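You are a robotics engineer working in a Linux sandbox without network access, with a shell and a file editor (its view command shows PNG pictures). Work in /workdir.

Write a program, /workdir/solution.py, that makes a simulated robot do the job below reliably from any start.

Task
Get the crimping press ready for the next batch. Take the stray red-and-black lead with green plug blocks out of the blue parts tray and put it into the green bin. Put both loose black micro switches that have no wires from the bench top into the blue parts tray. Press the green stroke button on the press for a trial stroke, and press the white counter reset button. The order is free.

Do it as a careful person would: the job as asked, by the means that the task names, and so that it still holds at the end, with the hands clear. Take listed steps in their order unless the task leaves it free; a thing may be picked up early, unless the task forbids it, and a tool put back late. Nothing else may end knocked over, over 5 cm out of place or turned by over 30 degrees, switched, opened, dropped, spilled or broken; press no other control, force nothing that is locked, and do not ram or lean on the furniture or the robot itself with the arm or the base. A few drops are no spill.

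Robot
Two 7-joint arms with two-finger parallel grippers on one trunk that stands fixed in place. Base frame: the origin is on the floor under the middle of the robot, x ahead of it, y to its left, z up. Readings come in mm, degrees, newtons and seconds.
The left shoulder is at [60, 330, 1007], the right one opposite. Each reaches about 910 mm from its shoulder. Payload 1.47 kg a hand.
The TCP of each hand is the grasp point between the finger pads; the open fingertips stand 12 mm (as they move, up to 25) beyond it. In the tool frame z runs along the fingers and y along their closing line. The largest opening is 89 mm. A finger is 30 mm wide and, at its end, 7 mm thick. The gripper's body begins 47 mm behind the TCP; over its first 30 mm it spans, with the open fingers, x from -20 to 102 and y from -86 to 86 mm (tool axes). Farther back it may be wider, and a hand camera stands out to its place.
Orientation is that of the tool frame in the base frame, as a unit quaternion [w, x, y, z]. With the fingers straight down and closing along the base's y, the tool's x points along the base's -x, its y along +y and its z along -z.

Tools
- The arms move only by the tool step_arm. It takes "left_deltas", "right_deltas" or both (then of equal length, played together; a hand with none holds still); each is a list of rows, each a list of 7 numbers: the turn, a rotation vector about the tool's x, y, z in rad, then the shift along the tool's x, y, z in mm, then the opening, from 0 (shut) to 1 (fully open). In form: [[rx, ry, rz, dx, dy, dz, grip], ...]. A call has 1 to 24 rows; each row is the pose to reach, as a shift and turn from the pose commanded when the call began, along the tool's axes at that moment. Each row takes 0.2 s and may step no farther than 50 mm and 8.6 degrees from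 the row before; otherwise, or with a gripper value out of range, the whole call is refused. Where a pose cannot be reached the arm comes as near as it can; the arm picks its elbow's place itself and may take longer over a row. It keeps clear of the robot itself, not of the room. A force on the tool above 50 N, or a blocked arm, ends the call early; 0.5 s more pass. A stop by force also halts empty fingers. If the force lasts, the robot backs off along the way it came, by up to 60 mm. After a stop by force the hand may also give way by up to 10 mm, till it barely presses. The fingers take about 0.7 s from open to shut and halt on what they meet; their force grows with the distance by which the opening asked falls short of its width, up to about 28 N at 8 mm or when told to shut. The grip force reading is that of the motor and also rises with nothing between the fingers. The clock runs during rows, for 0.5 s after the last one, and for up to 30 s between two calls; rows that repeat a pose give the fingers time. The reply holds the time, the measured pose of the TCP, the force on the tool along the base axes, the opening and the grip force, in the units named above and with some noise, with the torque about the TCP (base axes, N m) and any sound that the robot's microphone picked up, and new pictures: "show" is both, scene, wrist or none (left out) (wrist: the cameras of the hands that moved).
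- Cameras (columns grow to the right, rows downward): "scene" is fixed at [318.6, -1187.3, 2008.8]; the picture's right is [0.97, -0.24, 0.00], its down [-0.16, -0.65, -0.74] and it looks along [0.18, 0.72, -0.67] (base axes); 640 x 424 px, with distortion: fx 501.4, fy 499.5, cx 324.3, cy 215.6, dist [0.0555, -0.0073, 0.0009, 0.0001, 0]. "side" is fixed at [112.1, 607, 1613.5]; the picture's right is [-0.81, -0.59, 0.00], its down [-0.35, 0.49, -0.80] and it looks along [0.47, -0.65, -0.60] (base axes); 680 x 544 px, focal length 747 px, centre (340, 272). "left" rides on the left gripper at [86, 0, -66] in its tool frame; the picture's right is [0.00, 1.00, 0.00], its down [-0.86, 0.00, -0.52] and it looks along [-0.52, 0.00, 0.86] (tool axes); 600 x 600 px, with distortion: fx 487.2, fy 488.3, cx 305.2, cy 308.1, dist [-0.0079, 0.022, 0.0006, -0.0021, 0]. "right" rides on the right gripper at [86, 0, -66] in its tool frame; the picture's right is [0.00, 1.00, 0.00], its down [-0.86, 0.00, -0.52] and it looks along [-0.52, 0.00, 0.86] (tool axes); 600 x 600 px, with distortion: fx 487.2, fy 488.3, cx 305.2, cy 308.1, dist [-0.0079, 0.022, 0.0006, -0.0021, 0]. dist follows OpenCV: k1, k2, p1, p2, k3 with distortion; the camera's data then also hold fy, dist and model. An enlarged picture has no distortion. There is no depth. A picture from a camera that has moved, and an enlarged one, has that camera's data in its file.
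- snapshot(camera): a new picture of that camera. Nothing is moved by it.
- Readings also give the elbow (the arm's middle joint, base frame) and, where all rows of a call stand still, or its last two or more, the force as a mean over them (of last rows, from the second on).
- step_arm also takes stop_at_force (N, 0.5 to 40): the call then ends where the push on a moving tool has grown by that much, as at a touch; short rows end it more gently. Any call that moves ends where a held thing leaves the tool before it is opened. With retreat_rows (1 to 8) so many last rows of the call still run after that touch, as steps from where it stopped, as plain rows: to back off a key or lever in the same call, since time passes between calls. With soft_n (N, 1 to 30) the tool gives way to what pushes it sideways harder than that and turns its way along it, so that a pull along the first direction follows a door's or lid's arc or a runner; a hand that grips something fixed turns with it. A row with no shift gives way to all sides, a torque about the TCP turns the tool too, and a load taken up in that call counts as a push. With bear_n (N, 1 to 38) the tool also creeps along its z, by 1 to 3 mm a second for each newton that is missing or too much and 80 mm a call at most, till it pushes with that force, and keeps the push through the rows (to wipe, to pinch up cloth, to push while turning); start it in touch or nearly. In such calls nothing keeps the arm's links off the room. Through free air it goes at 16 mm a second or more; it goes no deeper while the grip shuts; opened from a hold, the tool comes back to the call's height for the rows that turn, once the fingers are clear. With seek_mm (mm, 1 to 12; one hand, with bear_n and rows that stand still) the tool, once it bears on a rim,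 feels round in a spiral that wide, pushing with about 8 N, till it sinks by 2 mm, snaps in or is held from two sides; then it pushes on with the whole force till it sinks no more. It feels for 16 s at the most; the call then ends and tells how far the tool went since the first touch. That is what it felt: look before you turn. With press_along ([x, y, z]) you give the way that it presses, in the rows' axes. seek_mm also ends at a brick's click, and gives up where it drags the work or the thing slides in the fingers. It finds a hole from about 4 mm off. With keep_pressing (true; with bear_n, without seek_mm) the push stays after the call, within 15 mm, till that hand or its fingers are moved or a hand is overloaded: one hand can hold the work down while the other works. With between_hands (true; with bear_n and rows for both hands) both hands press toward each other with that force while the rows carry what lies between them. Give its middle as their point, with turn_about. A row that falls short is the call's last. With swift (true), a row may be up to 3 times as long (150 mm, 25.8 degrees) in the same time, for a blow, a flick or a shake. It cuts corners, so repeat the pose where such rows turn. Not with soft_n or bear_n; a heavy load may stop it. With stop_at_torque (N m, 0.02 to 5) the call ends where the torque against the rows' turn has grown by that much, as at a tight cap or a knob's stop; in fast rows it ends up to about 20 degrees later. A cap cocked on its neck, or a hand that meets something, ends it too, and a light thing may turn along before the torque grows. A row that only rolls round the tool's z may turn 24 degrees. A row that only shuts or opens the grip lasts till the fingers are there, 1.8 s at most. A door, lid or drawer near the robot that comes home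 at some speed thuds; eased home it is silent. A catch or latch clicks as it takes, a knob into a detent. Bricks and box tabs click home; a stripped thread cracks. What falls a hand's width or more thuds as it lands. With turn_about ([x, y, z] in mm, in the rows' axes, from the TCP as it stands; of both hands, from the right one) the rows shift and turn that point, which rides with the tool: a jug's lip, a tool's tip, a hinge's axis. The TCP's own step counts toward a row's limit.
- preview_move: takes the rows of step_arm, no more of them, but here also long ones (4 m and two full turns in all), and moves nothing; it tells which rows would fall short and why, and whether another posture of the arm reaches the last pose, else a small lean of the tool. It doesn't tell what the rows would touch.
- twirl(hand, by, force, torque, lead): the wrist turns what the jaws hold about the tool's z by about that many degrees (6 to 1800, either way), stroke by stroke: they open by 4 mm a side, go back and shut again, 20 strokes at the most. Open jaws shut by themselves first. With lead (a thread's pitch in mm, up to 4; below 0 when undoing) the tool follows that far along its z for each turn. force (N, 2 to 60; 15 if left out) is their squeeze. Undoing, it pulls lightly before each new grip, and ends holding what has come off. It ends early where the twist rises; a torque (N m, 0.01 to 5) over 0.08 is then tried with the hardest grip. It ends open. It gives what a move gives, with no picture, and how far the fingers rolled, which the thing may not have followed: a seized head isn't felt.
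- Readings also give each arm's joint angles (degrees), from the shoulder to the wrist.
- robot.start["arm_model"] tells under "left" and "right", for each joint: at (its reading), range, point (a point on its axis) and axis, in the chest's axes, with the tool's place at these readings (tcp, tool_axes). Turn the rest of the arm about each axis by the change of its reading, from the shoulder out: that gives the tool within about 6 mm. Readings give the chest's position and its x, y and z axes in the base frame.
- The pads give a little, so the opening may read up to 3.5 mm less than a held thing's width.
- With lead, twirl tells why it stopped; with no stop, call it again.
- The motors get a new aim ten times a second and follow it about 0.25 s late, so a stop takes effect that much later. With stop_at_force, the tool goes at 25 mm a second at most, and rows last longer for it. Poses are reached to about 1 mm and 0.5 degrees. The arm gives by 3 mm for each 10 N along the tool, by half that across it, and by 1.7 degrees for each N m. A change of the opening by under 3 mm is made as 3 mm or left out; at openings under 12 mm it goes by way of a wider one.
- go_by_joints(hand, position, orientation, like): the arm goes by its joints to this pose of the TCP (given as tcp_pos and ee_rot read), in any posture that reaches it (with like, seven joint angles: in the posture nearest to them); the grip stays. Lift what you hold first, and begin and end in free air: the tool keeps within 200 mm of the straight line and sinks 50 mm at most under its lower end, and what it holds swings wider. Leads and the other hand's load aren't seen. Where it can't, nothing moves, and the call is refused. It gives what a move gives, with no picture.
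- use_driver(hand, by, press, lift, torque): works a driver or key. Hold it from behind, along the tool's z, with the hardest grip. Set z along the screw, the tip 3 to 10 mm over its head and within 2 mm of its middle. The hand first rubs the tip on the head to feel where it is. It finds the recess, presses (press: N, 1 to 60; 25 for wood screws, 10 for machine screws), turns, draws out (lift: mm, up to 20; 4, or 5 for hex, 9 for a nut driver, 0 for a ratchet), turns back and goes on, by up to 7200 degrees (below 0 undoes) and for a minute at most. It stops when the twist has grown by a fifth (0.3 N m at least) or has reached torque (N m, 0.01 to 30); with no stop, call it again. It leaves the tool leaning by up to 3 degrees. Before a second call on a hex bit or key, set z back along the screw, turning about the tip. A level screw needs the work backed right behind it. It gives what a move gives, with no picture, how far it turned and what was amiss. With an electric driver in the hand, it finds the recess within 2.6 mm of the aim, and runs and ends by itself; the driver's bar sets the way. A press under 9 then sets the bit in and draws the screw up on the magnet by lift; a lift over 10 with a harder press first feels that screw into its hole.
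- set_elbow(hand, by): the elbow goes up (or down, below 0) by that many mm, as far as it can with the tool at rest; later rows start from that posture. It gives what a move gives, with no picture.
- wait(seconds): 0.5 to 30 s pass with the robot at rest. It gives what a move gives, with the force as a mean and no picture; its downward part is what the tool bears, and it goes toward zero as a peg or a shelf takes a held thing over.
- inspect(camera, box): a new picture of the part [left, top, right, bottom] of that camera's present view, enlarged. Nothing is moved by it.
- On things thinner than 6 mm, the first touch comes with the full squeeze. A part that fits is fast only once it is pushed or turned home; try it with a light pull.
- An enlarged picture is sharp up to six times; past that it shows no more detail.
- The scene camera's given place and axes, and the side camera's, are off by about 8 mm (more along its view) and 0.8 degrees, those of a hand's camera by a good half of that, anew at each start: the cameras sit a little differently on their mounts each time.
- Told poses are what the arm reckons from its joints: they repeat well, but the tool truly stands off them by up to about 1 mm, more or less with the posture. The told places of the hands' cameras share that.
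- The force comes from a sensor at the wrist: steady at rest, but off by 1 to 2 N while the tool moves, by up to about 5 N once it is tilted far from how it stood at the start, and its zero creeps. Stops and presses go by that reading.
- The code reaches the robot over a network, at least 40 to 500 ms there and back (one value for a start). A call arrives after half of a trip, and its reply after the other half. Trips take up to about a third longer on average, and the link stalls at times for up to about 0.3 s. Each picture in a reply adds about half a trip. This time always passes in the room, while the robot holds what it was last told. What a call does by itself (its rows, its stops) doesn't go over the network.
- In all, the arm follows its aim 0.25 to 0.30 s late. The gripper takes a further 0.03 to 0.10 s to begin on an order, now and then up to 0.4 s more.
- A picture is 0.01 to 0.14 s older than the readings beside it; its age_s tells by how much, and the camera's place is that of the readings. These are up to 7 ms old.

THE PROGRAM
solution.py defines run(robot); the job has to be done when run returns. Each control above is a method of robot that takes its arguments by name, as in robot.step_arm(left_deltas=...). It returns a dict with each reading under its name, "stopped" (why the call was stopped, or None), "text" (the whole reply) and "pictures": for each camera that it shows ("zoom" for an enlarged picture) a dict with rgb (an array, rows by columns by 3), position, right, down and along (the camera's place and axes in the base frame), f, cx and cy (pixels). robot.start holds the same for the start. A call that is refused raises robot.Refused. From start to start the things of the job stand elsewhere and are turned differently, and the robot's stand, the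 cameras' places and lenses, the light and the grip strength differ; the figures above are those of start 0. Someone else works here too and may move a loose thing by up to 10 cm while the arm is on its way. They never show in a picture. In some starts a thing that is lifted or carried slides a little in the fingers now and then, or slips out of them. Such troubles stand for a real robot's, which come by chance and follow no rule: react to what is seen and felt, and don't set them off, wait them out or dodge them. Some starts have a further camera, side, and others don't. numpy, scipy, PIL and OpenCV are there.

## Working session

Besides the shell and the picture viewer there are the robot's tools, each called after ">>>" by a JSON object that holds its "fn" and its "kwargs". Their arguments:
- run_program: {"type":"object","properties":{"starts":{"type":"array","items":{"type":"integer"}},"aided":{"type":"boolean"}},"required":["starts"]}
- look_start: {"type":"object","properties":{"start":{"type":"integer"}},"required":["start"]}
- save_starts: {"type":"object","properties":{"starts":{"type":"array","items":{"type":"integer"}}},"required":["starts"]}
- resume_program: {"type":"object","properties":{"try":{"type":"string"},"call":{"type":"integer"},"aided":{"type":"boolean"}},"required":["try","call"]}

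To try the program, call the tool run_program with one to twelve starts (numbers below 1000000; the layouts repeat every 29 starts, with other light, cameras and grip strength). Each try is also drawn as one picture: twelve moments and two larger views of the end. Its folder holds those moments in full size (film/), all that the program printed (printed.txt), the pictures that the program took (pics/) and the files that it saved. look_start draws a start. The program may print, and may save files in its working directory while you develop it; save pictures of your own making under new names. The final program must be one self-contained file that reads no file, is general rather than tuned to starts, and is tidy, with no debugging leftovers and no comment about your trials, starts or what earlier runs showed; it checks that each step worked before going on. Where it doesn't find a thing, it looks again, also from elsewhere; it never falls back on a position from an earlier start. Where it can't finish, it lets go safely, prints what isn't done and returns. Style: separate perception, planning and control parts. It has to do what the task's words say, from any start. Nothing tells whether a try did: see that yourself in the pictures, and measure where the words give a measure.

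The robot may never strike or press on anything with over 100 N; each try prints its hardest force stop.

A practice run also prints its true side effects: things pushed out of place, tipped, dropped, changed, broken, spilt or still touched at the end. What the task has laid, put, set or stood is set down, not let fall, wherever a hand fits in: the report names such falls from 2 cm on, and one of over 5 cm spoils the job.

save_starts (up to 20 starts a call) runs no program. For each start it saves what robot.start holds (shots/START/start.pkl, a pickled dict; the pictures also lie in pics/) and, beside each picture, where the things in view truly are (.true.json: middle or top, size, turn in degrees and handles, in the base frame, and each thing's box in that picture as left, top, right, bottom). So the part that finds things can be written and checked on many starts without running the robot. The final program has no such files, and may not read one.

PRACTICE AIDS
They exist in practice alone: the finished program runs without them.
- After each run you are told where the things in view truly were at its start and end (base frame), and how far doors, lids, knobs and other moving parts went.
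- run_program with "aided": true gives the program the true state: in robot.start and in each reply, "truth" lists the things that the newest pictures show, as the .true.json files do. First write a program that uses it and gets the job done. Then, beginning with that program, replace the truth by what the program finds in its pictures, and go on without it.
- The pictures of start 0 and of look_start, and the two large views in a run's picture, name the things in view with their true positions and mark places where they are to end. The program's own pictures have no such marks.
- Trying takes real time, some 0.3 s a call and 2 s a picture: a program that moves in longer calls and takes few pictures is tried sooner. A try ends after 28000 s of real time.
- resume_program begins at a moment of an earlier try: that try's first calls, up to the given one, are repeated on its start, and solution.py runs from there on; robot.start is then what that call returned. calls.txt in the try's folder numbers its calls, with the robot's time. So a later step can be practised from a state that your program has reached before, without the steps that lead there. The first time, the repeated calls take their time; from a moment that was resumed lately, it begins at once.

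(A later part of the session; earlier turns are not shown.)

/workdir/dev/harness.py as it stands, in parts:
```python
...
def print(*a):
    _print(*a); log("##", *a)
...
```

>>> {"fn": "run_program", "kwargs": {"starts": [313,315,316,317,318,298,327,324,304,306,340,297]}}

```text
start 313: the program ran to its end; ended at 320 s after 154 calls; force stops 0; side effects: none; picture: runs/034_start313/film.png
truly, at the start (base frame, mm): ferrite of the front lead middle [675.0, -70.0, 822.0], turned -71.0 degrees; parts bin middle [494.0, -599.0, 812.0], turned -102.0 degrees; spare micro switch middle [379.0, -319.0, 753.0], turned 173.0 degrees; parts tray middle [705.0, -39.0, 790.0], turned -78.0 degrees; spare micro switch middle [427.0, -158.0, 753.0], turned -100.0 degrees; stroke button middle [560.0, 198.0, 1128.0], slid to -0.0 (shut 0.0, open 4.0); counter reset button middle [560.0, 248.0, 1128.0], slid to -0.0 (shut 0.0, open 4.0); press power switch middle [556.0, 299.0, 1128.0], turned to 90.0 degrees (shut 0.0, open 90.0); terminal reel middle [519.0, 300.0, 1500.0], turned to 0.0 degrees (shut -190.0, open 360.0); press ram middle [569.0, 237.0, 944.0], slid to 0.0 (shut 0.0, open 30.0)
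truly, at the end (base frame, mm): ferrite of the front lead middle [499.0, -606.0, 761.0], turned 157.0 degrees; parts bin middle [494.0, -599.0, 812.0], turned -102.0 degrees; spare micro switch middle [694.0, -129.0, 818.0], turned 172.0 degrees; parts tray middle [705.0, -39.0, 790.0], turned -78.0 degrees; spare micro switch middle [681.0, -71.0, 818.0], turned -100.0 degrees; stroke button middle [560.0, 198.0, 1128.0], slid to -0.0 (shut 0.0, open 4.0); counter reset button middle [560.0, 248.0, 1128.0], slid to -0.0 (shut 0.0, open 4.0); press power switch middle [556.0, 299.0, 1128.0], turned to 90.0 degrees (shut 0.0, open 90.0); terminal reel middle [519.0, 300.0, 1500.0], turned to 0.0 degrees (shut -190.0, open 360.0); press ram middle [569.0, 237.0, 944.0], slid to 0.0 (shut 0.0, open 30.0); check sheet middle [646.0, 415.0, 951.0], turned -92.0 degrees
truly, parts that move: stroke button slides from 0 (shut) to 4 (open) mm: -0 at the start, -0 to 4 on the way, -0 at the end; counter reset button slides from 0 (shut) to 4 (open) mm: -0 at the start, -0 to 4 on the way, -0 at the end; press power switch turns from 0 (shut) to 90 (open) degrees: 90 at the start, 90 to 90 on the way, 90 at the end; terminal reel turns from -190 (shut) to 360 (open) degrees: 0 at the start, 0 to 0 on the way, 0 at the end; press ram slides from 0 (shut) to 30 (open) mm: 0 at the start, 0 to 0 on the way, 0 at the end; spent carrier strip turns from -25 (shut) to 40 (open) degrees: -23.7 at the start, -23.7 to -23.7 on the way, -23.7 at the end; ninth switch lever turns from 0 (shut) to 16 (open) degrees: -0 at the start, -0 to -0 on the way, -0 at the end; fourteenth switch lever turns from 0 (shut) to 16 (open) degrees: -0 at the start, -0 to -0 on the way, -0 at the end
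The press is ready.

start 315: the program ran to its end; ended at 309 s after 156 calls; force stops 0; side effects: none; picture: runs/034_start315/film.png
truly, at the start (base frame, mm): ferrite of the front lead middle [723.0, -69.0, 822.0], turned -69.0 degrees; parts bin middle [541.0, -556.0, 812.0], turned 78.0 degrees; spare micro switch middle [459.0, -165.0, 753.0], turned -141.0 degrees; parts tray middle [755.0, -39.0, 790.0], turned -78.0 degrees; spare micro switch middle [656.0, -307.0, 753.0], turned -65.0 degrees; stroke button middle [610.0, 198.0, 1128.0], slid to -0.0 (shut 0.0, open 4.0); counter reset button middle [610.0, 248.0, 1128.0], slid to -0.0 (shut 0.0, open 4.0); terminal reel middle [569.0, 300.0, 1500.0], turned to 0.0 degrees (shut -190.0, open 360.0); press power switch middle [606.0, 299.0, 1128.0], turned to 90.0 degrees (shut 0.0, open 90.0)
truly, at the end (base frame, mm): ferrite of the front lead middle [544.0, -558.0, 761.0], turned 157.0 degrees; parts bin middle [541.0, -556.0, 812.0], turned 78.0 degrees; spare micro switch middle [709.0, -105.0, 818.0], turned -140.0 degrees; parts tray middle [755.0, -39.0, 790.0], turned -78.0 degrees; spare micro switch middle [771.0, -118.0, 818.0], turned -65.0 degrees; stroke button middle [610.0, 198.0, 1128.0], slid to -0.0 (shut 0.0, open 4.0); counter reset button middle [610.0, 248.0, 1128.0], slid to -0.0 (shut 0.0, open 4.0); press power switch middle [606.0, 299.0, 1128.0], turned to 90.0 degrees (shut 0.0, open 90.0); terminal reel middle [569.0, 300.0, 1500.0], turned to 0.0 degrees (shut -190.0, open 360.0)
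truly, parts that move: stroke button slides from 0 (shut) to 4 (open) mm: -0 at the start, -0 to 4 on the way, -0 at the end; counter reset button slides from 0 (shut) to 4 (open) mm: -0 at the start, -0 to 4 on the way, -0 at the end; terminal reel turns from -190 (shut) to 360 (open) degrees: 0 at the start, 0 to 0 on the way, 0 at the end; press power switch turns from 0 (shut) to 90 (open) degrees: 90 at the start, 90 to 90 on the way, 90 at the end; press ram slides from 0 (shut) to 30 (open) mm: 0 at the start, 0 to 0.8 on the way, 0 at the end; sixteenth switch lever turns from 0 (shut) to 16 (open) degrees: -0 at the start, -0 to -0 on the way, -0 at the end; spent carrier strip turns from -25 (shut) to 40 (open) degrees: -23.7 at the start, -23.7 to -23.7 on the way, -23.7 at the end; ninth switch lever turns from 0 (shut) to 16 (open) degrees: -0 at the start, -0 to -0 on the way, -0 at the end
The press is ready.

start 316: the program ran to its end; ended at 337 s after 160 calls; force stops 0; side effects: none; picture: runs/034_start316/film.png
truly, at the start (base frame, mm): ferrite of the front lead middle [776.0, -117.0, 822.0], turned -70.0 degrees; parts bin middle [534.0, -540.0, 812.0], turned -178.0 degrees; spare micro switch middle [511.0, -357.0, 753.0], turned 71.0 degrees; parts tray middle [805.0, -89.0, 790.0], turned -78.0 degrees; spare micro switch middle [485.0, -254.0, 753.0], turned -148.0 degrees; stroke button middle [660.0, 148.0, 1128.0], slid to -0.0 (shut 0.0, open 4.0); press power switch middle [656.0, 249.0, 1128.0], turned to 90.0 degrees (shut 0.0, open 90.0); terminal reel middle [619.0, 250.0, 1500.0], turned to 0.0 degrees (shut -190.0, open 360.0)
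truly, at the end (base frame, mm): ferrite of the front lead middle [534.0, -526.0, 761.0], turned -100.0 degrees; parts bin middle [534.0, -540.0, 812.0], turned -178.0 degrees; spare micro switch middle [750.0, -136.0, 818.0], turned 70.0 degrees; parts tray middle [805.0, -89.0, 790.0], turned -78.0 degrees; spare micro switch middle [763.0, -183.0, 818.0], turned -148.0 degrees; stroke button middle [660.0, 148.0, 1128.0], slid to -0.0 (shut 0.0, open 4.0); counter reset button middle [660.0, 198.0, 1128.0], slid to -0.0 (shut 0.0, open 4.0); press power switch middle [656.0, 249.0, 1128.0], turned to 90.0 degrees (shut 0.0, open 90.0)
truly, parts that move: stroke button slides from 0 (shut) to 4 (open) mm: -0 at the start, -0 to 4 on the way, -0 at the end; press power switch turns from 0 (shut) to 90 (open) degrees: 90 at the start, 90 to 90 on the way, 90 at the end; terminal reel turns from -190 (shut) to 360 (open) degrees: 0 at the start, 0 to 0 on the way, 0 at the end; press ram slides from 0 (shut) to 30 (open) mm: 0 at the start, 0 to 0 on the way, 0 at the end; counter reset button slides from 0 (shut) to 4 (open) mm: -0 at the start, -0 to 4 on the way, -0 at the end; spent carrier strip turns from -25 (shut) to 40 (open) degrees: -23.7 at the start, -23.7 to -23.7 on the way, -23.7 at the end; ninth switch lever turns from 0 (shut) to 16 (open) degrees: -0 at the start, -0 to -0 on the way, -0 at the end; seventh switch lever turns from 0 (shut) to 16 (open) degrees: -0 at the start, -0 to -0 on the way, -0 at the end
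The press is ready.

start 317: the program ran to its end; ended at 361 s after 165 calls; force stops 0; side effects: none; picture: runs/034_start317/film.png
truly, at the start (base frame, mm): ferrite of the front lead middle [722.0, -68.0, 822.0], turned -73.0 degrees; parts bin middle [539.0, -555.0, 812.0], turned 179.0 degrees; spare micro switch middle [433.0, -78.0, 760.0], turned 51.0 degrees; parts tray middle [755.0, -39.0, 790.0], turned -78.0 degrees; spare micro switch middle [452.0, -331.0, 753.0], turned -83.0 degrees; stroke button middle [610.0, 198.0, 1128.0], slid to -0.0 (shut 0.0, open 4.0); counter reset button middle [610.0, 248.0, 1128.0], slid to -0.0 (shut 0.0, open 4.0); press power switch middle [606.0, 299.0, 1128.0], turned to 90.0 degrees (shut 0.0, open 90.0); terminal reel middle [569.0, 300.0, 1500.0], turned to 0.0 degrees (shut -190.0, open 360.0); press ram middle [619.0, 237.0, 944.0], slid to 0.0 (shut 0.0, open 30.0)
truly, at the end (base frame, mm): ferrite of the front lead middle [536.0, -556.0, 761.0], turned 77.0 degrees; parts bin middle [539.0, -555.0, 812.0], turned 179.0 degrees; spare micro switch middle [689.0, -25.0, 825.0], turned 52.0 degrees; parts tray middle [755.0, -39.0, 790.0], turned -78.0 degrees; spare micro switch middle [712.0, -131.0, 818.0], turned -83.0 degrees; stroke button middle [610.0, 198.0, 1128.0], slid to -0.0 (shut 0.0, open 4.0); counter reset button middle [610.0, 248.0, 1128.0], slid to -0.0 (shut 0.0, open 4.0); press power switch middle [606.0, 299.0, 1128.0], turned to 90.0 degrees (shut 0.0, open 90.0); terminal reel middle [569.0, 300.0, 1500.0], turned to 0.0 degrees (shut -190.0, open 360.0); plug block middle [494.0, -462.0, 761.0], turned 99.0 degrees
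truly, parts that move: stroke button slides from 0 (shut) to 4 (open) mm: -0 at the start, -0 to 4 on the way, -0 at the end; counter reset button slides from 0 (shut) to 4 (open) mm: -0 at the start, -0 to 4 on the way, -0 at the end; press power switch turns from 0 (shut) to 90 (open) degrees: 90 at the start, 90 to 90 on the way, 90 at the end; terminal reel turns from -190 (shut) to 360 (open) degrees: 0 at the start, 0 to 0 on the way, 0 at the end; press ram slides from 0 (shut) to 30 (open) mm: 0 at the start, 0 to 0 on the way, 0 at the end; sixteenth switch lever turns from 0 (shut) to 16 (open) degrees: -0 at the start, -0 to -0 on the way, -0 at the end; spent carrier strip turns from -25 (shut) to 40 (open) degrees: -23.7 at the start, -23.7 to -23.7 on the way, -23.7 at the end; ninth switch lever turns from 0 (shut) to 16 (open) degrees: -0 at the start, -0 to -0 on the way, -0 at the end
The press is ready.

start 318: the program ran to its end; ended at 412 s after 161 calls; force stops 0; side effects: none; picture: runs/034_start318/film.png
truly, at the start (base frame, mm): ferrite of the front lead middle [722.0, -68.0, 822.0], turned -69.0 degrees; parts bin middle [516.0, -427.0, 812.0], turned 27.0 degrees; spare micro switch middle [424.0, -247.0, 753.0], turned -11.0 degrees; parts tray middle [754.0, -39.0, 790.0], turned -78.0 degrees; spare micro switch middle [481.0, -205.0, 753.0], turned -137.0 degrees; stroke button middle [610.0, 198.0, 1128.0], slid to -0.0 (shut 0.0, open 4.0); counter reset button middle [610.0, 248.0, 1128.0], slid to -0.0 (shut 0.0, open 4.0); press power switch middle [606.0, 299.0, 1128.0], turned to 90.0 degrees (shut 0.0, open 90.0); terminal reel middle [569.0, 300.0, 1500.0], turned to 0.0 degrees (shut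 -190.0, open 360.0); press ram middle [619.0, 237.0, 944.0], slid to 0.0 (shut 0.0, open 30.0)
truly, at the end (base frame, mm): ferrite of the front lead middle [518.0, -431.0, 761.0], turned 111.0 degrees; parts bin middle [516.0, -427.0, 813.0], turned 27.0 degrees; spare micro switch middle [694.0, -78.0, 818.0], turned -12.0 degrees; parts tray middle [754.0, -39.0, 790.0], turned -78.0 degrees; spare micro switch middle [713.0, -132.0, 818.0], turned -136.0 degrees; stroke button middle [610.0, 198.0, 1128.0], slid to -0.0 (shut 0.0, open 4.0); counter reset button middle [610.0, 248.0, 1128.0], slid to -0.0 (shut 0.0, open 4.0); press power switch middle [606.0, 299.0, 1128.0], turned to 90.0 degrees (shut 0.0, open 90.0); plug block middle [430.0, -377.0, 761.0], turned 133.0 degrees; plug block middle [450.0, -383.0, 758.0], turned 159.0 degrees; black wire middle [476.0, -402.0, 758.0]; terminal reel middle [569.0, 300.0, 1500.0], turned to 0.0 degrees (shut -190.0, open 360.0)
truly, parts that move: stroke button slides from 0 (shut) to 4 (open) mm: -0 at the start, -0 to 4 on the way, -0 at the end; counter reset button slides from 0 (shut) to 4 (open) mm: -0 at the start, -0 to 4 on the way, -0 at the end; press power switch turns from 0 (shut) to 90 (open) degrees: 90 at the start, 90 to 90 on the way, 90 at the end; terminal reel turns from -190 (shut) to 360 (open) degrees: 0 at the start, 0 to 0 on the way, 0 at the end; press ram slides from 0 (shut) to 30 (open) mm: 0 at the start, 0 to 0 on the way, 0 at the end; sixteenth switch lever turns from 0 (shut) to 16 (open) degrees: -0 at the start, -0 to -0 on the way, -0 at the end; spent carrier strip turns from -25 (shut) to 40 (open) degrees: -23.7 at the start, -23.7 to -23.7 on the way, -23.7 at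 the end; ninth switch lever turns from 0 (shut) to 16 (open) degrees: -0 at the start, -0 to -0 on the way, -0 at the end
The press is ready.

start 298: the program ran to its end; ended at 387 s after 165 calls; force stops 0; side effects: none; picture: runs/034_start298/film.png
truly, at the start (base frame, mm): ferrite of the front lead middle [663.0, -20.0, 822.0], turned -75.0 degrees; parts bin middle [452.0, -551.0, 812.0], turned -59.0 degrees; spare micro switch middle [425.0, -103.0, 753.0], turned -26.0 degrees; parts tray middle [703.0, 11.0, 790.0], turned -79.0 degrees; spare micro switch middle [427.0, 2.0, 760.0], turned -80.0 degrees; stroke button middle [560.0, 248.0, 1128.0], slid to -0.0 (shut 0.0, open 4.0); counter reset button middle [560.0, 298.0, 1128.0], slid to -0.0 (shut 0.0, open 4.0); press power switch middle [556.0, 349.0, 1128.0], turned to 90.0 degrees (shut 0.0, open 90.0); terminal reel middle [519.0, 350.0, 1500.0], turned to 0.0 degrees (shut -190.0, open 360.0); press ram middle [569.0, 287.0, 944.0], slid to 0.0 (shut 0.0, open 30.0)
truly, at the end (base frame, mm): ferrite of the front lead middle [464.0, -548.0, 761.0], turned -161.0 degrees; parts bin middle [452.0, -551.0, 812.0], turned -59.0 degrees; spare micro switch middle [682.0, -48.0, 818.0], turned -26.0 degrees; parts tray middle [703.0, 11.0, 790.0], turned -79.0 degrees; spare micro switch middle [674.0, 7.0, 825.0], turned -80.0 degrees; stroke button middle [560.0, 248.0, 1128.0], slid to -0.0 (shut 0.0, open 4.0); counter reset button middle [560.0, 298.0, 1128.0], slid to -0.0 (shut 0.0, open 4.0); press power switch middle [556.0, 349.0, 1128.0], turned to 90.0 degrees (shut 0.0, open 90.0); terminal reel middle [519.0, 350.0, 1500.0], turned to 0.0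 degrees (shut -190.0, open 360.0); press ram middle [569.0, 287.0, 944.0], slid to 0.0 (shut 0.0, open 30.0)
truly, parts that move: stroke button slides from 0 (shut) to 4 (open) mm: -0 at the start, -0 to 4 on the way, -0 at the end; counter reset button slides from 0 (shut) to 4 (open) mm: -0 at the start, -0 to 4 on the way, -0 at the end; press power switch turns from 0 (shut) to 90 (open) degrees: 90 at the start, 90 to 90 on the way, 90 at the end; terminal reel turns from -190 (shut) to 360 (open) degrees: 0 at the start, 0 to 0 on the way, 0 at the end; press ram slides from 0 (shut) to 30 (open) mm: 0 at the start, 0 to 0 on the way, 0 at the end; spent carrier strip turns from -25 (shut) to 40 (open) degrees: -23.7 at the start, -23.7 to -23.7 on the way, -23.7 at the end; ninth switch lever turns from 0 (shut) to 16 (open) degrees: -0 at the start, -0 to -0 on the way, -0 at the end; seventh switch lever turns from 0 (shut) to 16 (open) degrees: -0 at the start, -0 to -0 on the way, -0 at the end
The press is ready.

start 327: the simulator could not run this start; take another

start 324: the program ran to its end; ended at 513 s after 234 calls; force stops 0; side effects: none; picture: runs/034_start324/film.png
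truly, at the start (base frame, mm): ferrite of the front lead middle [742.0, 133.0, 822.0], turned -73.0 degrees; parts bin middle [536.0, -391.0, 812.0], turned -29.0 degrees; spare micro switch middle [450.0, 175.0, 753.0], turned 90.0 degrees; parts tray middle [754.0, 161.0, 790.0], turned -78.0 degrees; spare micro switch middle [537.0, -194.0, 753.0], turned 135.0 degrees; stroke button middle [610.0, 398.0, 1128.0], slid to -0.0 (shut 0.0, open 4.0); counter reset button middle [610.0, 448.0, 1128.0], slid to -0.0 (shut 0.0, open 4.0); terminal reel middle [569.0, 500.0, 1500.0], turned to 0.0 degrees (shut -190.0, open 360.0); press power switch middle [606.0, 499.0, 1128.0], turned to 90.0 degrees (shut 0.0, open 90.0)
truly, at the end (base frame, mm): ferrite of the front lead middle [540.0, -389.0, 761.0], turned -130.0 degrees; parts bin middle [536.0, -391.0, 812.0], turned -29.0 degrees; spare micro switch middle [731.0, 127.0, 818.0], turned 72.0 degrees; parts tray middle [754.0, 161.0, 790.0], turned -78.0 degrees; spare micro switch middle [745.0, 44.0, 818.0], turned 137.0 degrees; stroke button middle [610.0, 398.0, 1128.0], slid to -0.0 (shut 0.0, open 4.0); counter reset button middle [610.0, 448.0, 1128.0], slid to -0.0 (shut 0.0, open 4.0); press power switch middle [606.0, 499.0, 1128.0], turned to 90.0 degrees (shut 0.0, open 90.0); terminal reel middle [569.0, 500.0, 1500.0], turned to 0.0 degrees (shut -190.0, open 360.0); press ram middle [619.0, 437.0, 944.0], slid to 0.0 (shut 0.0, open 30.0)
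truly, parts that move: stroke button slides from 0 (shut) to 4 (open) mm: -0 at the start, -0 to 4 on the way, -0 at the end; counter reset button slides from 0 (shut) to 4 (open) mm: -0 at the start, -0 to 4 on the way, -0 at the end; terminal reel turns from -190 (shut) to 360 (open) degrees: 0 at the start, 0 to 0 on the way, 0 at the end; press power switch turns from 0 (shut) to 90 (open) degrees: 90 at the start, 90 to 90 on the way, 90 at the end; press ram slides from 0 (shut) to 30 (open) mm: 0 at the start, 0 to 0 on the way, 0 at the end; sixteenth switch lever turns from 0 (shut) to 16 (open) degrees: -0 at the start, -0 to -0 on the way, -0 at the end; ninth switch lever turns from 0 (shut) to 16 (open) degrees: -0 at the start, -0 to -0 on the way, -0 at the end; spent carrier strip turns from -25 (shut) to 40 (open) degrees: -23.7 at the start, -23.7 to -23.7 on the way, -23.7 at the end
switch: the grasp missed
The press is ready.

start 304: the program ran to its end; ended at 373 s after 161 calls; force stops 0; side effects: none; picture: runs/034_start304/film.png
truly, at the start (base frame, mm): ferrite of the front lead middle [726.0, -66.0, 822.0], turned -70.0 degrees; parts bin middle [527.0, -433.0, 812.0], turned -31.0 degrees; spare micro switch middle [545.0, -260.0, 753.0], turned 16.0 degrees; parts tray middle [755.0, -39.0, 790.0], turned -78.0 degrees; spare micro switch middle [424.0, -93.0, 753.0], turned 26.0 degrees; stroke button middle [610.0, 198.0, 1128.0], slid to -0.0 (shut 0.0, open 4.0); counter reset button middle [610.0, 248.0, 1128.0], slid to -0.0 (shut 0.0, open 4.0); terminal reel middle [569.0, 300.0, 1500.0], turned to 0.0 degrees (shut -190.0, open 360.0); press power switch middle [606.0, 299.0, 1128.0], turned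 to 90.0 degrees (shut 0.0, open 90.0)
truly, at the end (base frame, mm): ferrite of the front lead middle [536.0, -426.0, 761.0], turned -132.0 degrees; parts bin middle [527.0, -433.0, 813.0], turned -31.0 degrees; spare micro switch middle [714.0, -128.0, 818.0], turned 23.0 degrees; parts tray middle [755.0, -39.0, 790.0], turned -78.0 degrees; spare micro switch middle [690.0, -24.0, 818.0], turned 26.0 degrees; stroke button middle [610.0, 198.0, 1128.0], slid to -0.0 (shut 0.0, open 4.0); counter reset button middle [610.0, 248.0, 1128.0], slid to -0.0 (shut 0.0, open 4.0); press power switch middle [606.0, 299.0, 1128.0], turned to 90.0 degrees (shut 0.0, open 90.0); terminal reel middle [569.0, 300.0, 1500.0], turned to 0.0 degrees (shut -190.0, open 360.0)
truly, parts that move: stroke button slides from 0 (shut) to 4 (open) mm: -0 at the start, -0 to 4 on the way, -0 at the end; counter reset button slides from 0 (shut) to 4 (open) mm: -0 at the start, -0 to 4 on the way, -0 at the end; terminal reel turns from -190 (shut) to 360 (open) degrees: 0 at the start, 0 to 0 on the way, 0 at the end; press power switch turns from 0 (shut) to 90 (open) degrees: 90 at the start, 90 to 90 on the way, 90 at the end; press ram slides from 0 (shut) to 30 (open) mm: 0 at the start, 0 to 0 on the way, 0 at the end; sixteenth switch lever turns from 0 (shut) to 16 (open) degrees: -0 at the start, -0 to -0 on the way, -0 at the end; spent carrier strip turns from -25 (shut) to 40 (open) degrees: -23.7 at the start, -23.7 to -23.7 on the way, -23.7 at the end; ninth switch lever turns from 0 (shut) to 16 (open) degrees: -0 at the start, -0 to -0 on the way, -0 at the end
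The press is ready.

start 306: the program ran to its end; ended at 396 s after 198 calls; force stops 0; side effects: none; picture: runs/034_start306/film.png
truly, at the start (base frame, mm): ferrite of the front lead middle [738.0, 132.0, 822.0], turned -68.0 degrees; parts bin middle [525.0, -363.0, 812.0], turned -172.0 degrees; spare micro switch middle [484.0, -204.0, 753.0], turned 65.0 degrees; parts tray middle [755.0, 161.0, 790.0], turned -78.0 degrees; spare micro switch middle [429.0, -31.0, 753.0], turned -97.0 degrees; stroke button middle [610.0, 398.0, 1128.0], slid to -0.0 (shut 0.0, open 4.0); counter reset button middle [610.0, 448.0, 1128.0], slid to -0.0 (shut 0.0, open 4.0)
truly, at the end (base frame, mm): ferrite of the front lead middle [525.0, -366.0, 761.0], turned 86.0 degrees; parts bin middle [525.0, -363.0, 812.0], turned -172.0 degrees; spare micro switch middle [738.0, 133.0, 818.0], turned 55.0 degrees; parts tray middle [755.0, 161.0, 790.0], turned -78.0 degrees; spare micro switch middle [714.0, 66.0, 818.0], turned -99.0 degrees; stroke button middle [610.0, 398.0, 1128.0], slid to -0.0 (shut 0.0, open 4.0); counter reset button middle [610.0, 448.0, 1128.0], slid to -0.0 (shut 0.0, open 4.0); press power switch middle [606.0, 499.0, 1128.0], turned to 90.0 degrees (shut 0.0, open 90.0); terminal reel middle [569.0, 500.0, 1500.0], turned to 0.0 degrees (shut -190.0, open 360.0); plug block middle [469.0, -279.0, 761.0], turned 107.0 degrees; plug block middle [484.0, -293.0, 758.0], turned 134.0 degrees; press ram middle [619.0, 437.0, 944.0], slid to 0.0 (shut 0.0, open 30.0)
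truly, parts that move: stroke button slides from 0 (shut) to 4 (open) mm: -0 at the start, -0 to 4 on the way, -0 at the end; counter reset button slides from 0 (shut) to 4 (open) mm: -0 at the start, -0 to 4 on the way, -0 at the end; press power switch turns from 0 (shut) to 90 (open) degrees: 90 at the start, 90 to 90 on the way, 90 at the end; press ram slides from 0 (shut) to 30 (open) mm: 0 at the start, 0 to 0 on the way, 0 at the end; sixteenth switch lever turns from 0 (shut) to 16 (open) degrees: -0 at the start, -0 to -0 on the way, -0 at the end; ninth switch lever turns from 0 (shut) to 16 (open) degrees: -0 at the start, -0 to -0 on the way, -0 at the end; terminal reel turns from -190 (shut) to 360 (open) degrees: 0 at the start, 0 to 0 on the way, 0 at the end; spent carrier strip turns from -25 (shut) to 40 (open) degrees: -23.7 at the start, -23.7 to -23.7 on the way, -23.7 at the end
The press is ready.

start 340: the program ran to its end; ended at 342 s after 160 calls; force stops 0; side effects: none; picture: runs/034_start340/film.png
truly, at the start (base frame, mm): ferrite of the front lead middle [730.0, -17.0, 822.0], turned -76.0 degrees; parts bin middle [536.0, -588.0, 812.0], turned -126.0 degrees; spare micro switch middle [675.0, -262.0, 753.0], turned 100.0 degrees; parts tray middle [755.0, 10.0, 790.0], turned -78.0 degrees; spare micro switch middle [425.0, -76.0, 753.0], turned -15.0 degrees; stroke button middle [610.0, 248.0, 1128.0], slid to -0.0 (shut 0.0, open 4.0); counter reset button middle [610.0, 298.0, 1128.0], slid to -0.0 (shut 0.0, open 4.0); press power switch middle [606.0, 349.0, 1128.0], turned to 90.0 degrees (shut 0.0, open 90.0); terminal reel middle [569.0, 350.0, 1500.0], turned to 0.0 degrees (shut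 -190.0, open 360.0); press ram middle [619.0, 287.0, 944.0], slid to 0.0 (shut 0.0, open 30.0)
truly, at the end (base frame, mm): ferrite of the front lead middle [538.0, -591.0, 761.0], turned 133.0 degrees; parts bin middle [536.0, -588.0, 812.0], turned -126.0 degrees; spare micro switch middle [743.0, -77.0, 818.0], turned 100.0 degrees; parts tray middle [755.0, 10.0, 790.0], turned -78.0 degrees; spare micro switch middle [739.0, -26.0, 818.0], turned -16.0 degrees; stroke button middle [610.0, 248.0, 1128.0], slid to -0.0 (shut 0.0, open 4.0); counter reset button middle [610.0, 298.0, 1128.0], slid to -0.0 (shut 0.0, open 4.0); press power switch middle [606.0, 349.0, 1128.0], turned to 90.0 degrees (shut 0.0, open 90.0); terminal reel middle [569.0, 350.0, 1500.0], turned to 0.0 degrees (shut -190.0, open 360.0); press ram middle [619.0, 287.0, 944.0], slid to 0.0 (shut 0.0, open 30.0)
truly, parts that move: stroke button slides from 0 (shut) to 4 (open) mm: -0 at the start, -0 to 4 on the way, -0 at the end; counter reset button slides from 0 (shut) to 4 (open) mm: -0 at the start, -0 to 4 on the way, -0 at the end; press power switch turns from 0 (shut) to 90 (open) degrees: 90 at the start, 90 to 90 on the way, 90 at the end; terminal reel turns from -190 (shut) to 360 (open) degrees: 0 at the start, 0 to 0 on the way, 0 at the end; press ram slides from 0 (shut) to 30 (open) mm: 0 at the start, 0 to 0 on the way, 0 at the end; sixteenth switch lever turns from 0 (shut) to 16 (open) degrees: -0 at the start, -0 to -0 on the way, -0 at the end; spent carrier strip turns from -25 (shut) to 40 (open) degrees: -23.7 at the start, -23.7 to -23.7 on the way, -23.7 at the end; ninth switch lever turns from 0 (shut) to 16 (open) degrees: -0 at the start, -0 to -0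 on the way, -0 at the end
The press is ready.

start 297: the program ran to its end; ended at 365 s after 157 calls; force stops 0; side effects: none; picture: runs/034_start297/film.png
truly, at the start (base frame, mm): ferrite of the front lead middle [716.0, -120.0, 822.0], turned -73.0 degrees; parts bin middle [515.0, -506.0, 812.0], turned 78.0 degrees; spare micro switch middle [501.0, -145.0, 755.0], turned -151.0 degrees; parts tray middle [756.0, -89.0, 790.0], turned -79.0 degrees; spare micro switch middle [430.0, -361.0, 753.0], turned -45.0 degrees; stroke button middle [610.0, 148.0, 1128.0], slid to -0.0 (shut 0.0, open 4.0); counter reset button middle [610.0, 198.0, 1128.0], slid to -0.0 (shut 0.0, open 4.0); press power switch middle [606.0, 249.0, 1128.0], turned to 90.0 degrees (shut 0.0, open 90.0); terminal reel middle [569.0, 250.0, 1500.0], turned to 0.0 degrees (shut -190.0, open 360.0)
truly, at the end (base frame, mm): ferrite of the front lead middle [525.0, -512.0, 761.0], turned 157.0 degrees; parts bin middle [515.0, -506.0, 812.0], turned 78.0 degrees; spare micro switch middle [733.0, -123.0, 818.0], turned -152.0 degrees; parts tray middle [756.0, -89.0, 790.0], turned -79.0 degrees; spare micro switch middle [737.0, -174.0, 818.0], turned -46.0 degrees; stroke button middle [610.0, 148.0, 1128.0], slid to -0.0 (shut 0.0, open 4.0); counter reset button middle [610.0, 198.0, 1128.0], slid to -0.0 (shut 0.0, open 4.0); press power switch middle [606.0, 249.0, 1128.0], turned to 90.0 degrees (shut 0.0, open 90.0); tenth switch lever middle [456.0, -179.0, 753.0], turned to -0.0 degrees (shut 0.0, open 16.0); micro switch middle [456.0, -165.0, 755.0], turned -95.0 degrees; terminal reel middle [569.0, 250.0, 1500.0], turned to 0.0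 degrees (shut -190.0, open 360.0); micro switch middle [518.0, -206.0, 753.0], turned -60.0 degrees
truly, parts that move: stroke button slides from 0 (shut) to 4 (open) mm: -0 at the start, -0 to 4 on the way, -0 at the end; counter reset button slides from 0 (shut) to 4 (open) mm: -0 at the start, -0 to 4 on the way, -0 at the end; press power switch turns from 0 (shut) to 90 (open) degrees: 90 at the start, 90 to 90 on the way, 90 at the end; terminal reel turns from -190 (shut) to 360 (open) degrees: 0 at the start, 0 to 0 on the way, 0 at the end; press ram slides from 0 (shut) to 30 (open) mm: 0 at the start, 0 to 0 on the way, 0 at the end; sixteenth switch lever turns from 0 (shut) to 16 (open) degrees: -0 at the start, -0 to -0 on the way, -0 at the end; spent carrier strip turns from -25 (shut) to 40 (open) degrees: -23.7 at the start, -23.7 to -23.7 on the way, -23.7 at the end; ninth switch lever turns from 0 (shut) to 16 (open) degrees: -0 at the start, -0 to -0 on the way, -0 at the end
The press is ready.
```

```bash
cd /workdir && md5sum solution.py backup/032/solution.py && md5sum runs/03[234]_start*/solution.py | cut -c1-32 | sort | uniq -c && for d in runs/03[234]_start*; do s=${d##*start}; echo -n "$((s%29)) "; done | tr ' ' '\n' | sort -n | uniq | wc -l; grep -v "The press is ready" runs/03[234]_start*/printed.txt; ls runs/034_start324/pics | grep left | head -20; cat runs/034_start324/pics/$(ls runs/034_start324/pics | grep 'left.json' | tail -1) | head -c 700
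```

```text
f9a4d8c2860280e6cd2f7d0be6c22a0d  solution.py
f9a4d8c2860280e6cd2f7d0be6c22a0d  backup/032/solution.py
     35 f9a4d8c2860280e6cd2f7d0be6c22a0d
29
runs/033_start295/printed.txt:switch: it slipped out of the fingers
runs/033_start295/printed.txt:switch: no loose switch was found
runs/033_start295/printed.txt:A switch left the hand over the tray and was not found on the bench: it is taken to be in.
runs/033_start312/printed.txt:switch: it slipped out of the fingers
runs/034_start324/printed.txt:switch: the grasp missed
000_left.json
000_left.png
002_left.json
002_left.png
004_left.json
004_left.png
007_left.json
007_left.png
008_left.json
008_left.png
010_left.json
010_left.png
015_left.json
015_left.png
017_left.json
017_left.png
021_left.json
021_left.png
035_left.json
035_left.png
{"position": [432.3, 400.0, 1046.6], "right": [0.0026, 1.0, -0.0001], "down": [-0.5167, 0.0015, 0.8562], "along": [0.8562, -0.0022, 0.5167], "f": 487.2, "cx": 305.2, "cy": 308.1, "fy": 488.3, "dist": [-0.0079, 0.022, 0.0006, -0.0021, 0], "model": "radial", "age_s": 0.053}
```

View /workdir/runs/034_start324/film.png

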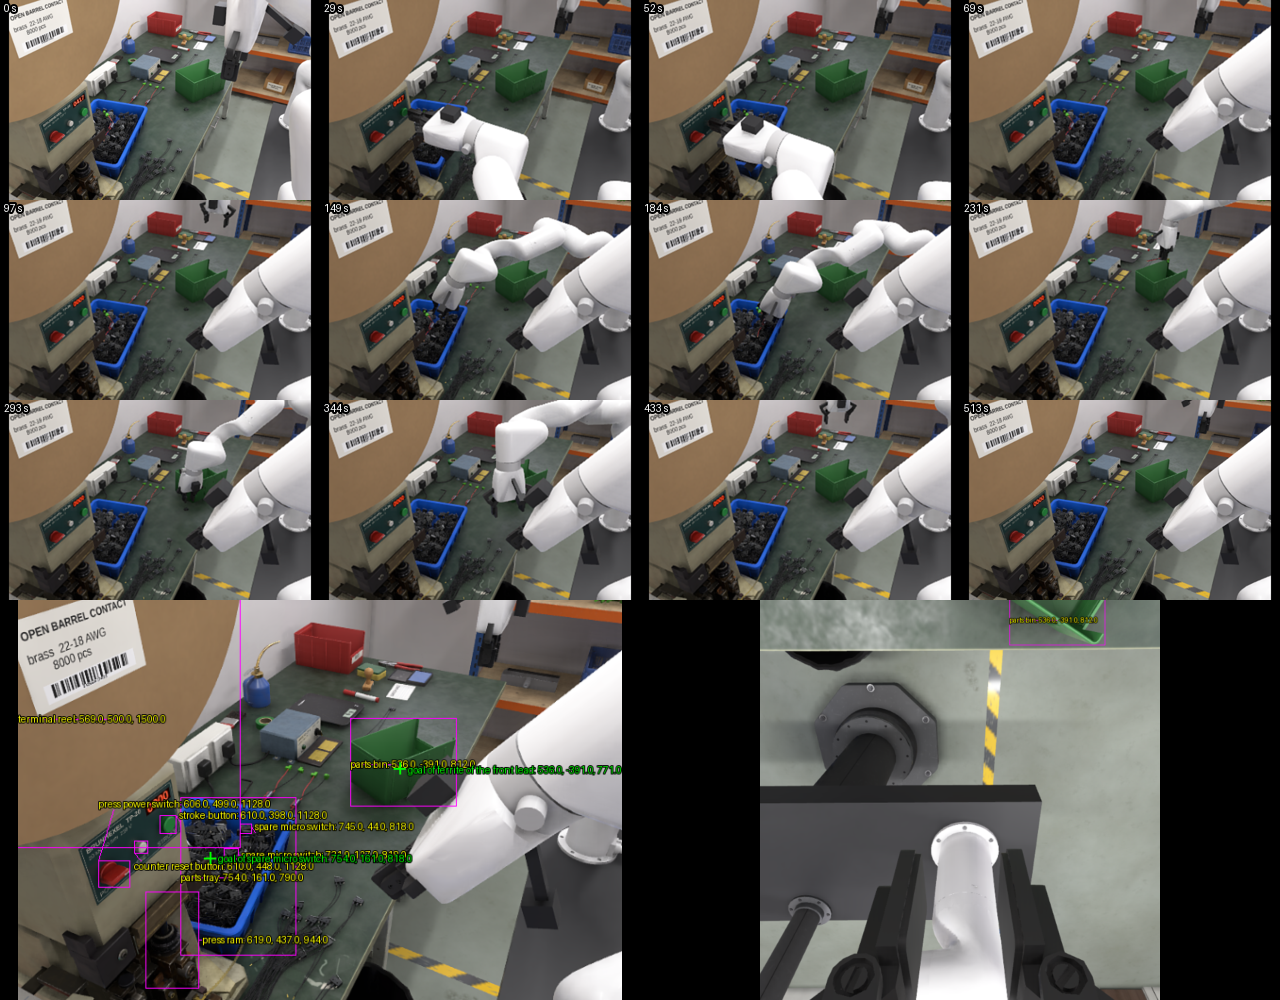

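```bash
cd /workdir && python - <<'E'
import glob, numpy as np, cv2
from PIL import Image, ImageDraw
runs=sorted(glob.glob('runs/03[234]_start*'))
cells=[]
for d in runs:
    fs=sorted(glob.glob(d+'/pics/*_left.png'))
    if not fs: continue
    row=Image.new('RGB',(320,62),'black')
    for k,f in enumerate(fs[-3:]):
        a=np.array(Image.open(f).convert('RGB')).astype(int)
        g=((a[...,0]>170)&(a[...,0]-a[...,2]>110)).astype(np.uint8)
        g=cv2.dilate(g,np.ones((5,15),np.uint8))
        n,l,st,c=cv2.connectedComponentsWithStats(g)
        ok=[i for i in range(1,n) if st[i,2]>1.8*st[i,3] and st[i,4]>300]
        if not ok: continue
        i=max(ok,key=lambda i:st[i,4]); x,y,w,h=st[i,:4]
        row.paste(Image.open(f).convert('RGB').crop((x-4,y-4,x+w+4,y+h+4)).rotate(180).resize((100,44)),(k*103,14))
    ImageDraw.Draw(row).text((2,1),d.split('/')[-1],fill='white')
    cells.append(row)
print(len(cells))
M=Image.new('RGB',(4*325,9*64))
for i,c in enumerate(cells): M.paste(c,((i%4)*325,(i//4)*64))
M.save('view/counters.png')
E
```

```text
35
```

View /workdir/view/counters.png

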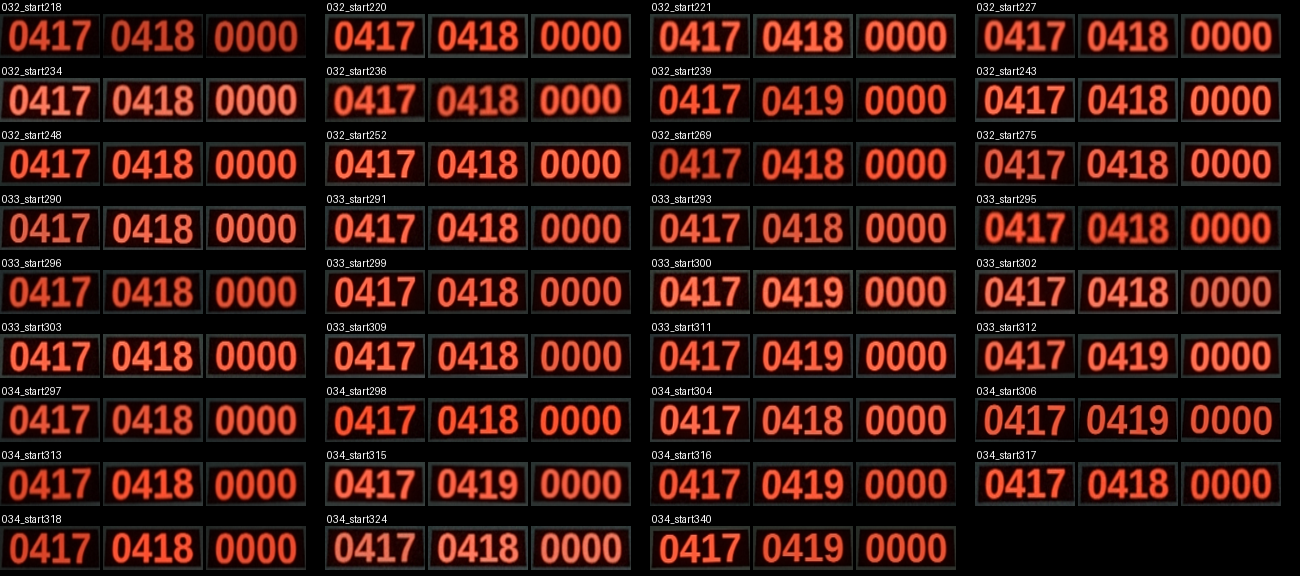

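```bash
cd /workdir && cat > dev/counters.py <<'E'
import glob, sys, numpy as np, cv2
from PIL import Image, ImageDraw
runs=sorted(sum((glob.glob('/workdir/runs/%s_start*'%p) for p in sys.argv[1:]),[]))
cells=[]
for d in runs:
    fs=sorted(glob.glob(d+'/pics/*_left.png'))
    if not fs: continue
    row=Image.new('RGB',(240,48),'black')
    for k,f in enumerate(fs[-3:]):
        a=np.array(Image.open(f).convert('RGB')).astype(int)
        g=((a[...,0]>150)&(a[...,0]-a[...,2]>100)).astype(np.uint8)
        g=cv2.dilate(g,np.ones((5,15),np.uint8))
        n,l,st,c=cv2.connectedComponentsWithStats(g)
        ok=[i for i in range(1,n) if st[i,2]>1.8*st[i,3] and st[i,4]>300]
        if not ok: continue
        i=max(ok,key=lambda i:st[i,4]); x,y,w,h=st[i,:4]
        row.paste(Image.open(f).convert('RGB').crop((x-4,y-4,x+w+4,y+h+4)).rotate(180).resize((76,32)),(k*78,14))
    ImageDraw.Draw(row).text((2,1),d.split('/')[-1],fill='white')
    cells.append(row)
print(len(cells))
M=Image.new('RGB',(5*250,((len(cells)+4)//5)*50))
for i,c in enumerate(cells): M.paste(c,((i%5)*250,(i//5)*50))
M.save('/workdir/view/counters.png')
E
python dev/counters.py 007 008 012 013 017 020 031; cat dev/harness.py | head -70; cat dev/x7.py; cat dev/build.sh; sed -n 1,40p runs/034_start316/calls.txt
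```

```text
11


# ---- development harness (not part of the solution) ----
import pickle as _pk, time as _time
np.set_printoptions(precision=1, suppress=True, linewidth=170)
_N, _print = [0], print
def log(*a):
    with open("log.txt", "a") as f: _print(*a, file=f)
def print(*a):
    _print(*a); log("##", *a)
def dump(tag, obj):
    _N[0] += 1
    _pk.dump(obj, open(f"d{_N[0]:03d}_{tag}.pkl", "wb"))
def plain(v):
    return dict(picture=v.picture, hidden=np.packbits(v.hidden), mount=getattr(v, "mount", None))
_play0, _look0, _zoom0, _read0 = Arm._play, Arm.look, Arm.zoom, Arm._read
def _read(self, reply):
    _read0(self, reply); self.reply = reply
def _play(self, poses, *a, **o):
    _play0(self, poses, *a, **o)
    log(f"  {self.side[0]} t{self.reply['time']:.0f} n{len(poses)}", self.pose.position, f"y{np.degrees(self.pose.yaw):.0f} l{np.degrees(np.linalg.norm(self.pose.lean)):.0f} m{self.miss(poses[-1]):.1f}",
          np.round(self.reply[self.side + '_joint angles']).astype(int), "F", self.force, f"w{self.width}", "e", np.round(self.reply[self.side + '_elbow']).astype(int), self.heard, "STOP" if self.stopped and "as much as was asked" in self.stopped else self.stopped or "")
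def _look(self):
    v = _look0(self); v.mount = self.mount; dump("look_" + self.side, plain(v)); log("  look", _N[0]); return v
def _zoom(self, view, point, hw):
    v = _zoom0(self, view, point, hw); v.mount = self.mount; dump("zoom", dict(plain(v), point=point)); log("  zoom", _N[0], point); return v
Arm._play, Arm.look, Arm.zoom, Arm._read = _play, _look, _zoom, _read
def _show(r):
    if isinstance(r, (list, tuple)): return "[" + "; ".join(_show(x) for x in r[:6]) + f"]{len(r)}"
    if isinstance(r, Placement): return f"{r.origin} {np.degrees(r.yaw):.1f}"
    if isinstance(r, Panel): return _show(r.press)
    if isinstance(r, Lead): return f"{_show(r.ferrite)} s{r.likeness:.2f} n{len(r.outline)}"
    if isinstance(r, Switch): return f"{r.centre} y{np.degrees(yaw_of(r.axes[:,0])):.0f} up{r.axes[2].round()} s{r.likeness:.2f} w{r.wiring:.2f}"
    if isinstance(r, Grasp): return f"{_show(r.pose)} o{r.opening:.1f} w{r.width:.1f}"
    if isinstance(r, Pose): return f"{r.position} y{np.degrees(r.yaw):.0f} lean{np.degrees(r.lean[:2])}"
    if isinstance(r, np.ndarray) and r.size > 8: return str(r.shape)
    return str(r)
def _trace(name):
    f = globals()[name]
    def g(*a, **k):
        t = _time.process_time(); r = f(*a, **k); log(f"> {name} {_time.process_time()-t:.1f}s", _show(r)); return r
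    globals()[name] = g
for _n in ("locate_panel counter_changed counter_is_zero calibrate bench_level find_container is_still_there stray_ferrite busy_spots switches_near switch_again has_arrived has_appeared lead_again lies_in_bin "
           "plan_drawing_nearer plan_lead_grasp plan_switch_grasp plan_into_bin plan_into_tray").split():
    _trace(_n)
_survey0 = BenchJob._survey
def _survey(self, *a):
    try: _survey0(self, *a)
    finally: dump("cal", dict(mount=self.arm.mount, level=self.cell.level, press=(self.cell.press.origin, self.cell.press.yaw),
                              places={("tray" if m is TRAY else "bin"): (p.origin, p.yaw) for m, p in self.cell.places.items()}))
BenchJob._survey = _survey
_lfl0 = BenchJob._look_for_lead
def _lfl(self, *a):
    r = _lfl0(self, *a); log("> look_for_lead", _show(r)); return r
BenchJob._look_for_lead = _lfl
_untw0 = Arm.untwist
def _untw(self):
    j = self.joints; _untw0(self); log("> untwist", np.round(j), np.round(self.joints), self.pose.position, self.stopped or "")
Arm.untwist = _untw
_ha0 = has_appeared
def has_appeared(before, after, spot):
    log("> appeared_at", np.round(spot, 1).tolist()); return _ha0(before, after, spot)

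# ---- experiment: when and for how long does the ram move? ----
def _ram(reply):
    t = reply.get("truth", [])
    if isinstance(t, dict): t = [x for v in t.values() for x in (v if isinstance(v, list) else [v])]
    return [{k: v for k, v in x.items() if k not in ("box", "size")} for x in t if "ram" in str(x.get("name", x))][:1]
def run(robot):
    job = PressJob(robot); job.find_panel(); arm = job.arm
    arm.set_opening(0.0)
    for kind in ("quick", "stepwise"):
        job._go(job._before(job.panel.stroke, 45.0))
        job._go(job._before(job.panel.stroke, 6.0), stride=15.0, tolerance=1.5)
        inward = arm.pose.axes[:, 2]
        if kind == "quick":
            job._go(job._before(job.panel.stroke, 1.0), stride=15.0, tolerance=0.5)
            arm._play([arm.pose.shifted(7 * inward)], show="scene")
            print(kind, arm.reply["time"], arm.heard, arm.force, _ram(arm.reply))
            for _ in range(6):
                r = robot.snapshot(camera="scene"); print("  ", r.get("time"), _ram(r))
        else:
            for _ in range(13):
                arm._play([arm.pose.shifted(inward)], show="scene")
                print(kind, arm.reply["time"], arm.heard, arm.force, str(_ram(arm.reply))[:200])
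                if arm.force[0] < -9: break
        job._go(job._before(job.panel.stroke, 45.0), stride=15.0)
        for _ in range(2):
            r = robot.snapshot(camera="scene"); print("  released", r.get("time"), _ram(r))
    job.park()
#!/bin/bash
# build.sh            -> clean solution;  build.sh dev [extra.py] -> with logging harness
cd /workdir
cat src/*.py > solution.py
if [ "$1" = dev ]; then cat dev/harness.py >> solution.py; [ -n "$2" ] && cat dev/$2 >> solution.py; fi
python3 -c "import solution" && wc -l solution.py
1 2.4 s step_arm
2 2.5 s snapshot
3 2.7 s snapshot
4 4.3 s step_arm
5 4.4 s snapshot
6 6.9 s step_arm
7 7.0 s snapshot
8 9.8 s step_arm
9 9.8 s snapshot
10 15.2 s step_arm
11 17.4 s step_arm
12 17.4 s snapshot
13 18.3 s step_arm
14 19.5 s step_arm
15 23.4 s step_arm
16 24.6 s step_arm
17 25.8 s step_arm
18 27.0 s step_arm
19 28.2 s step_arm
20 29.4 s step_arm
21 30.7 s step_arm
22 32.1 s step_arm
23 33.0 s step_arm
24 33.1 s snapshot
25 34.2 s step_arm
26 35.4 s step_arm
27 39.0 s step_arm
28 40.2 s step_arm
29 41.4 s step_arm
30 42.6 s step_arm
31 43.8 s step_arm
32 45.0 s step_arm
33 46.3 s step_arm
34 47.5 s step_arm
35 48.7 s step_arm
36 50.1 s step_arm
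37 51.1 s step_arm
38 51.2 s snapshot
39 53.2 s step_arm
40 56.0 s step_arm
```

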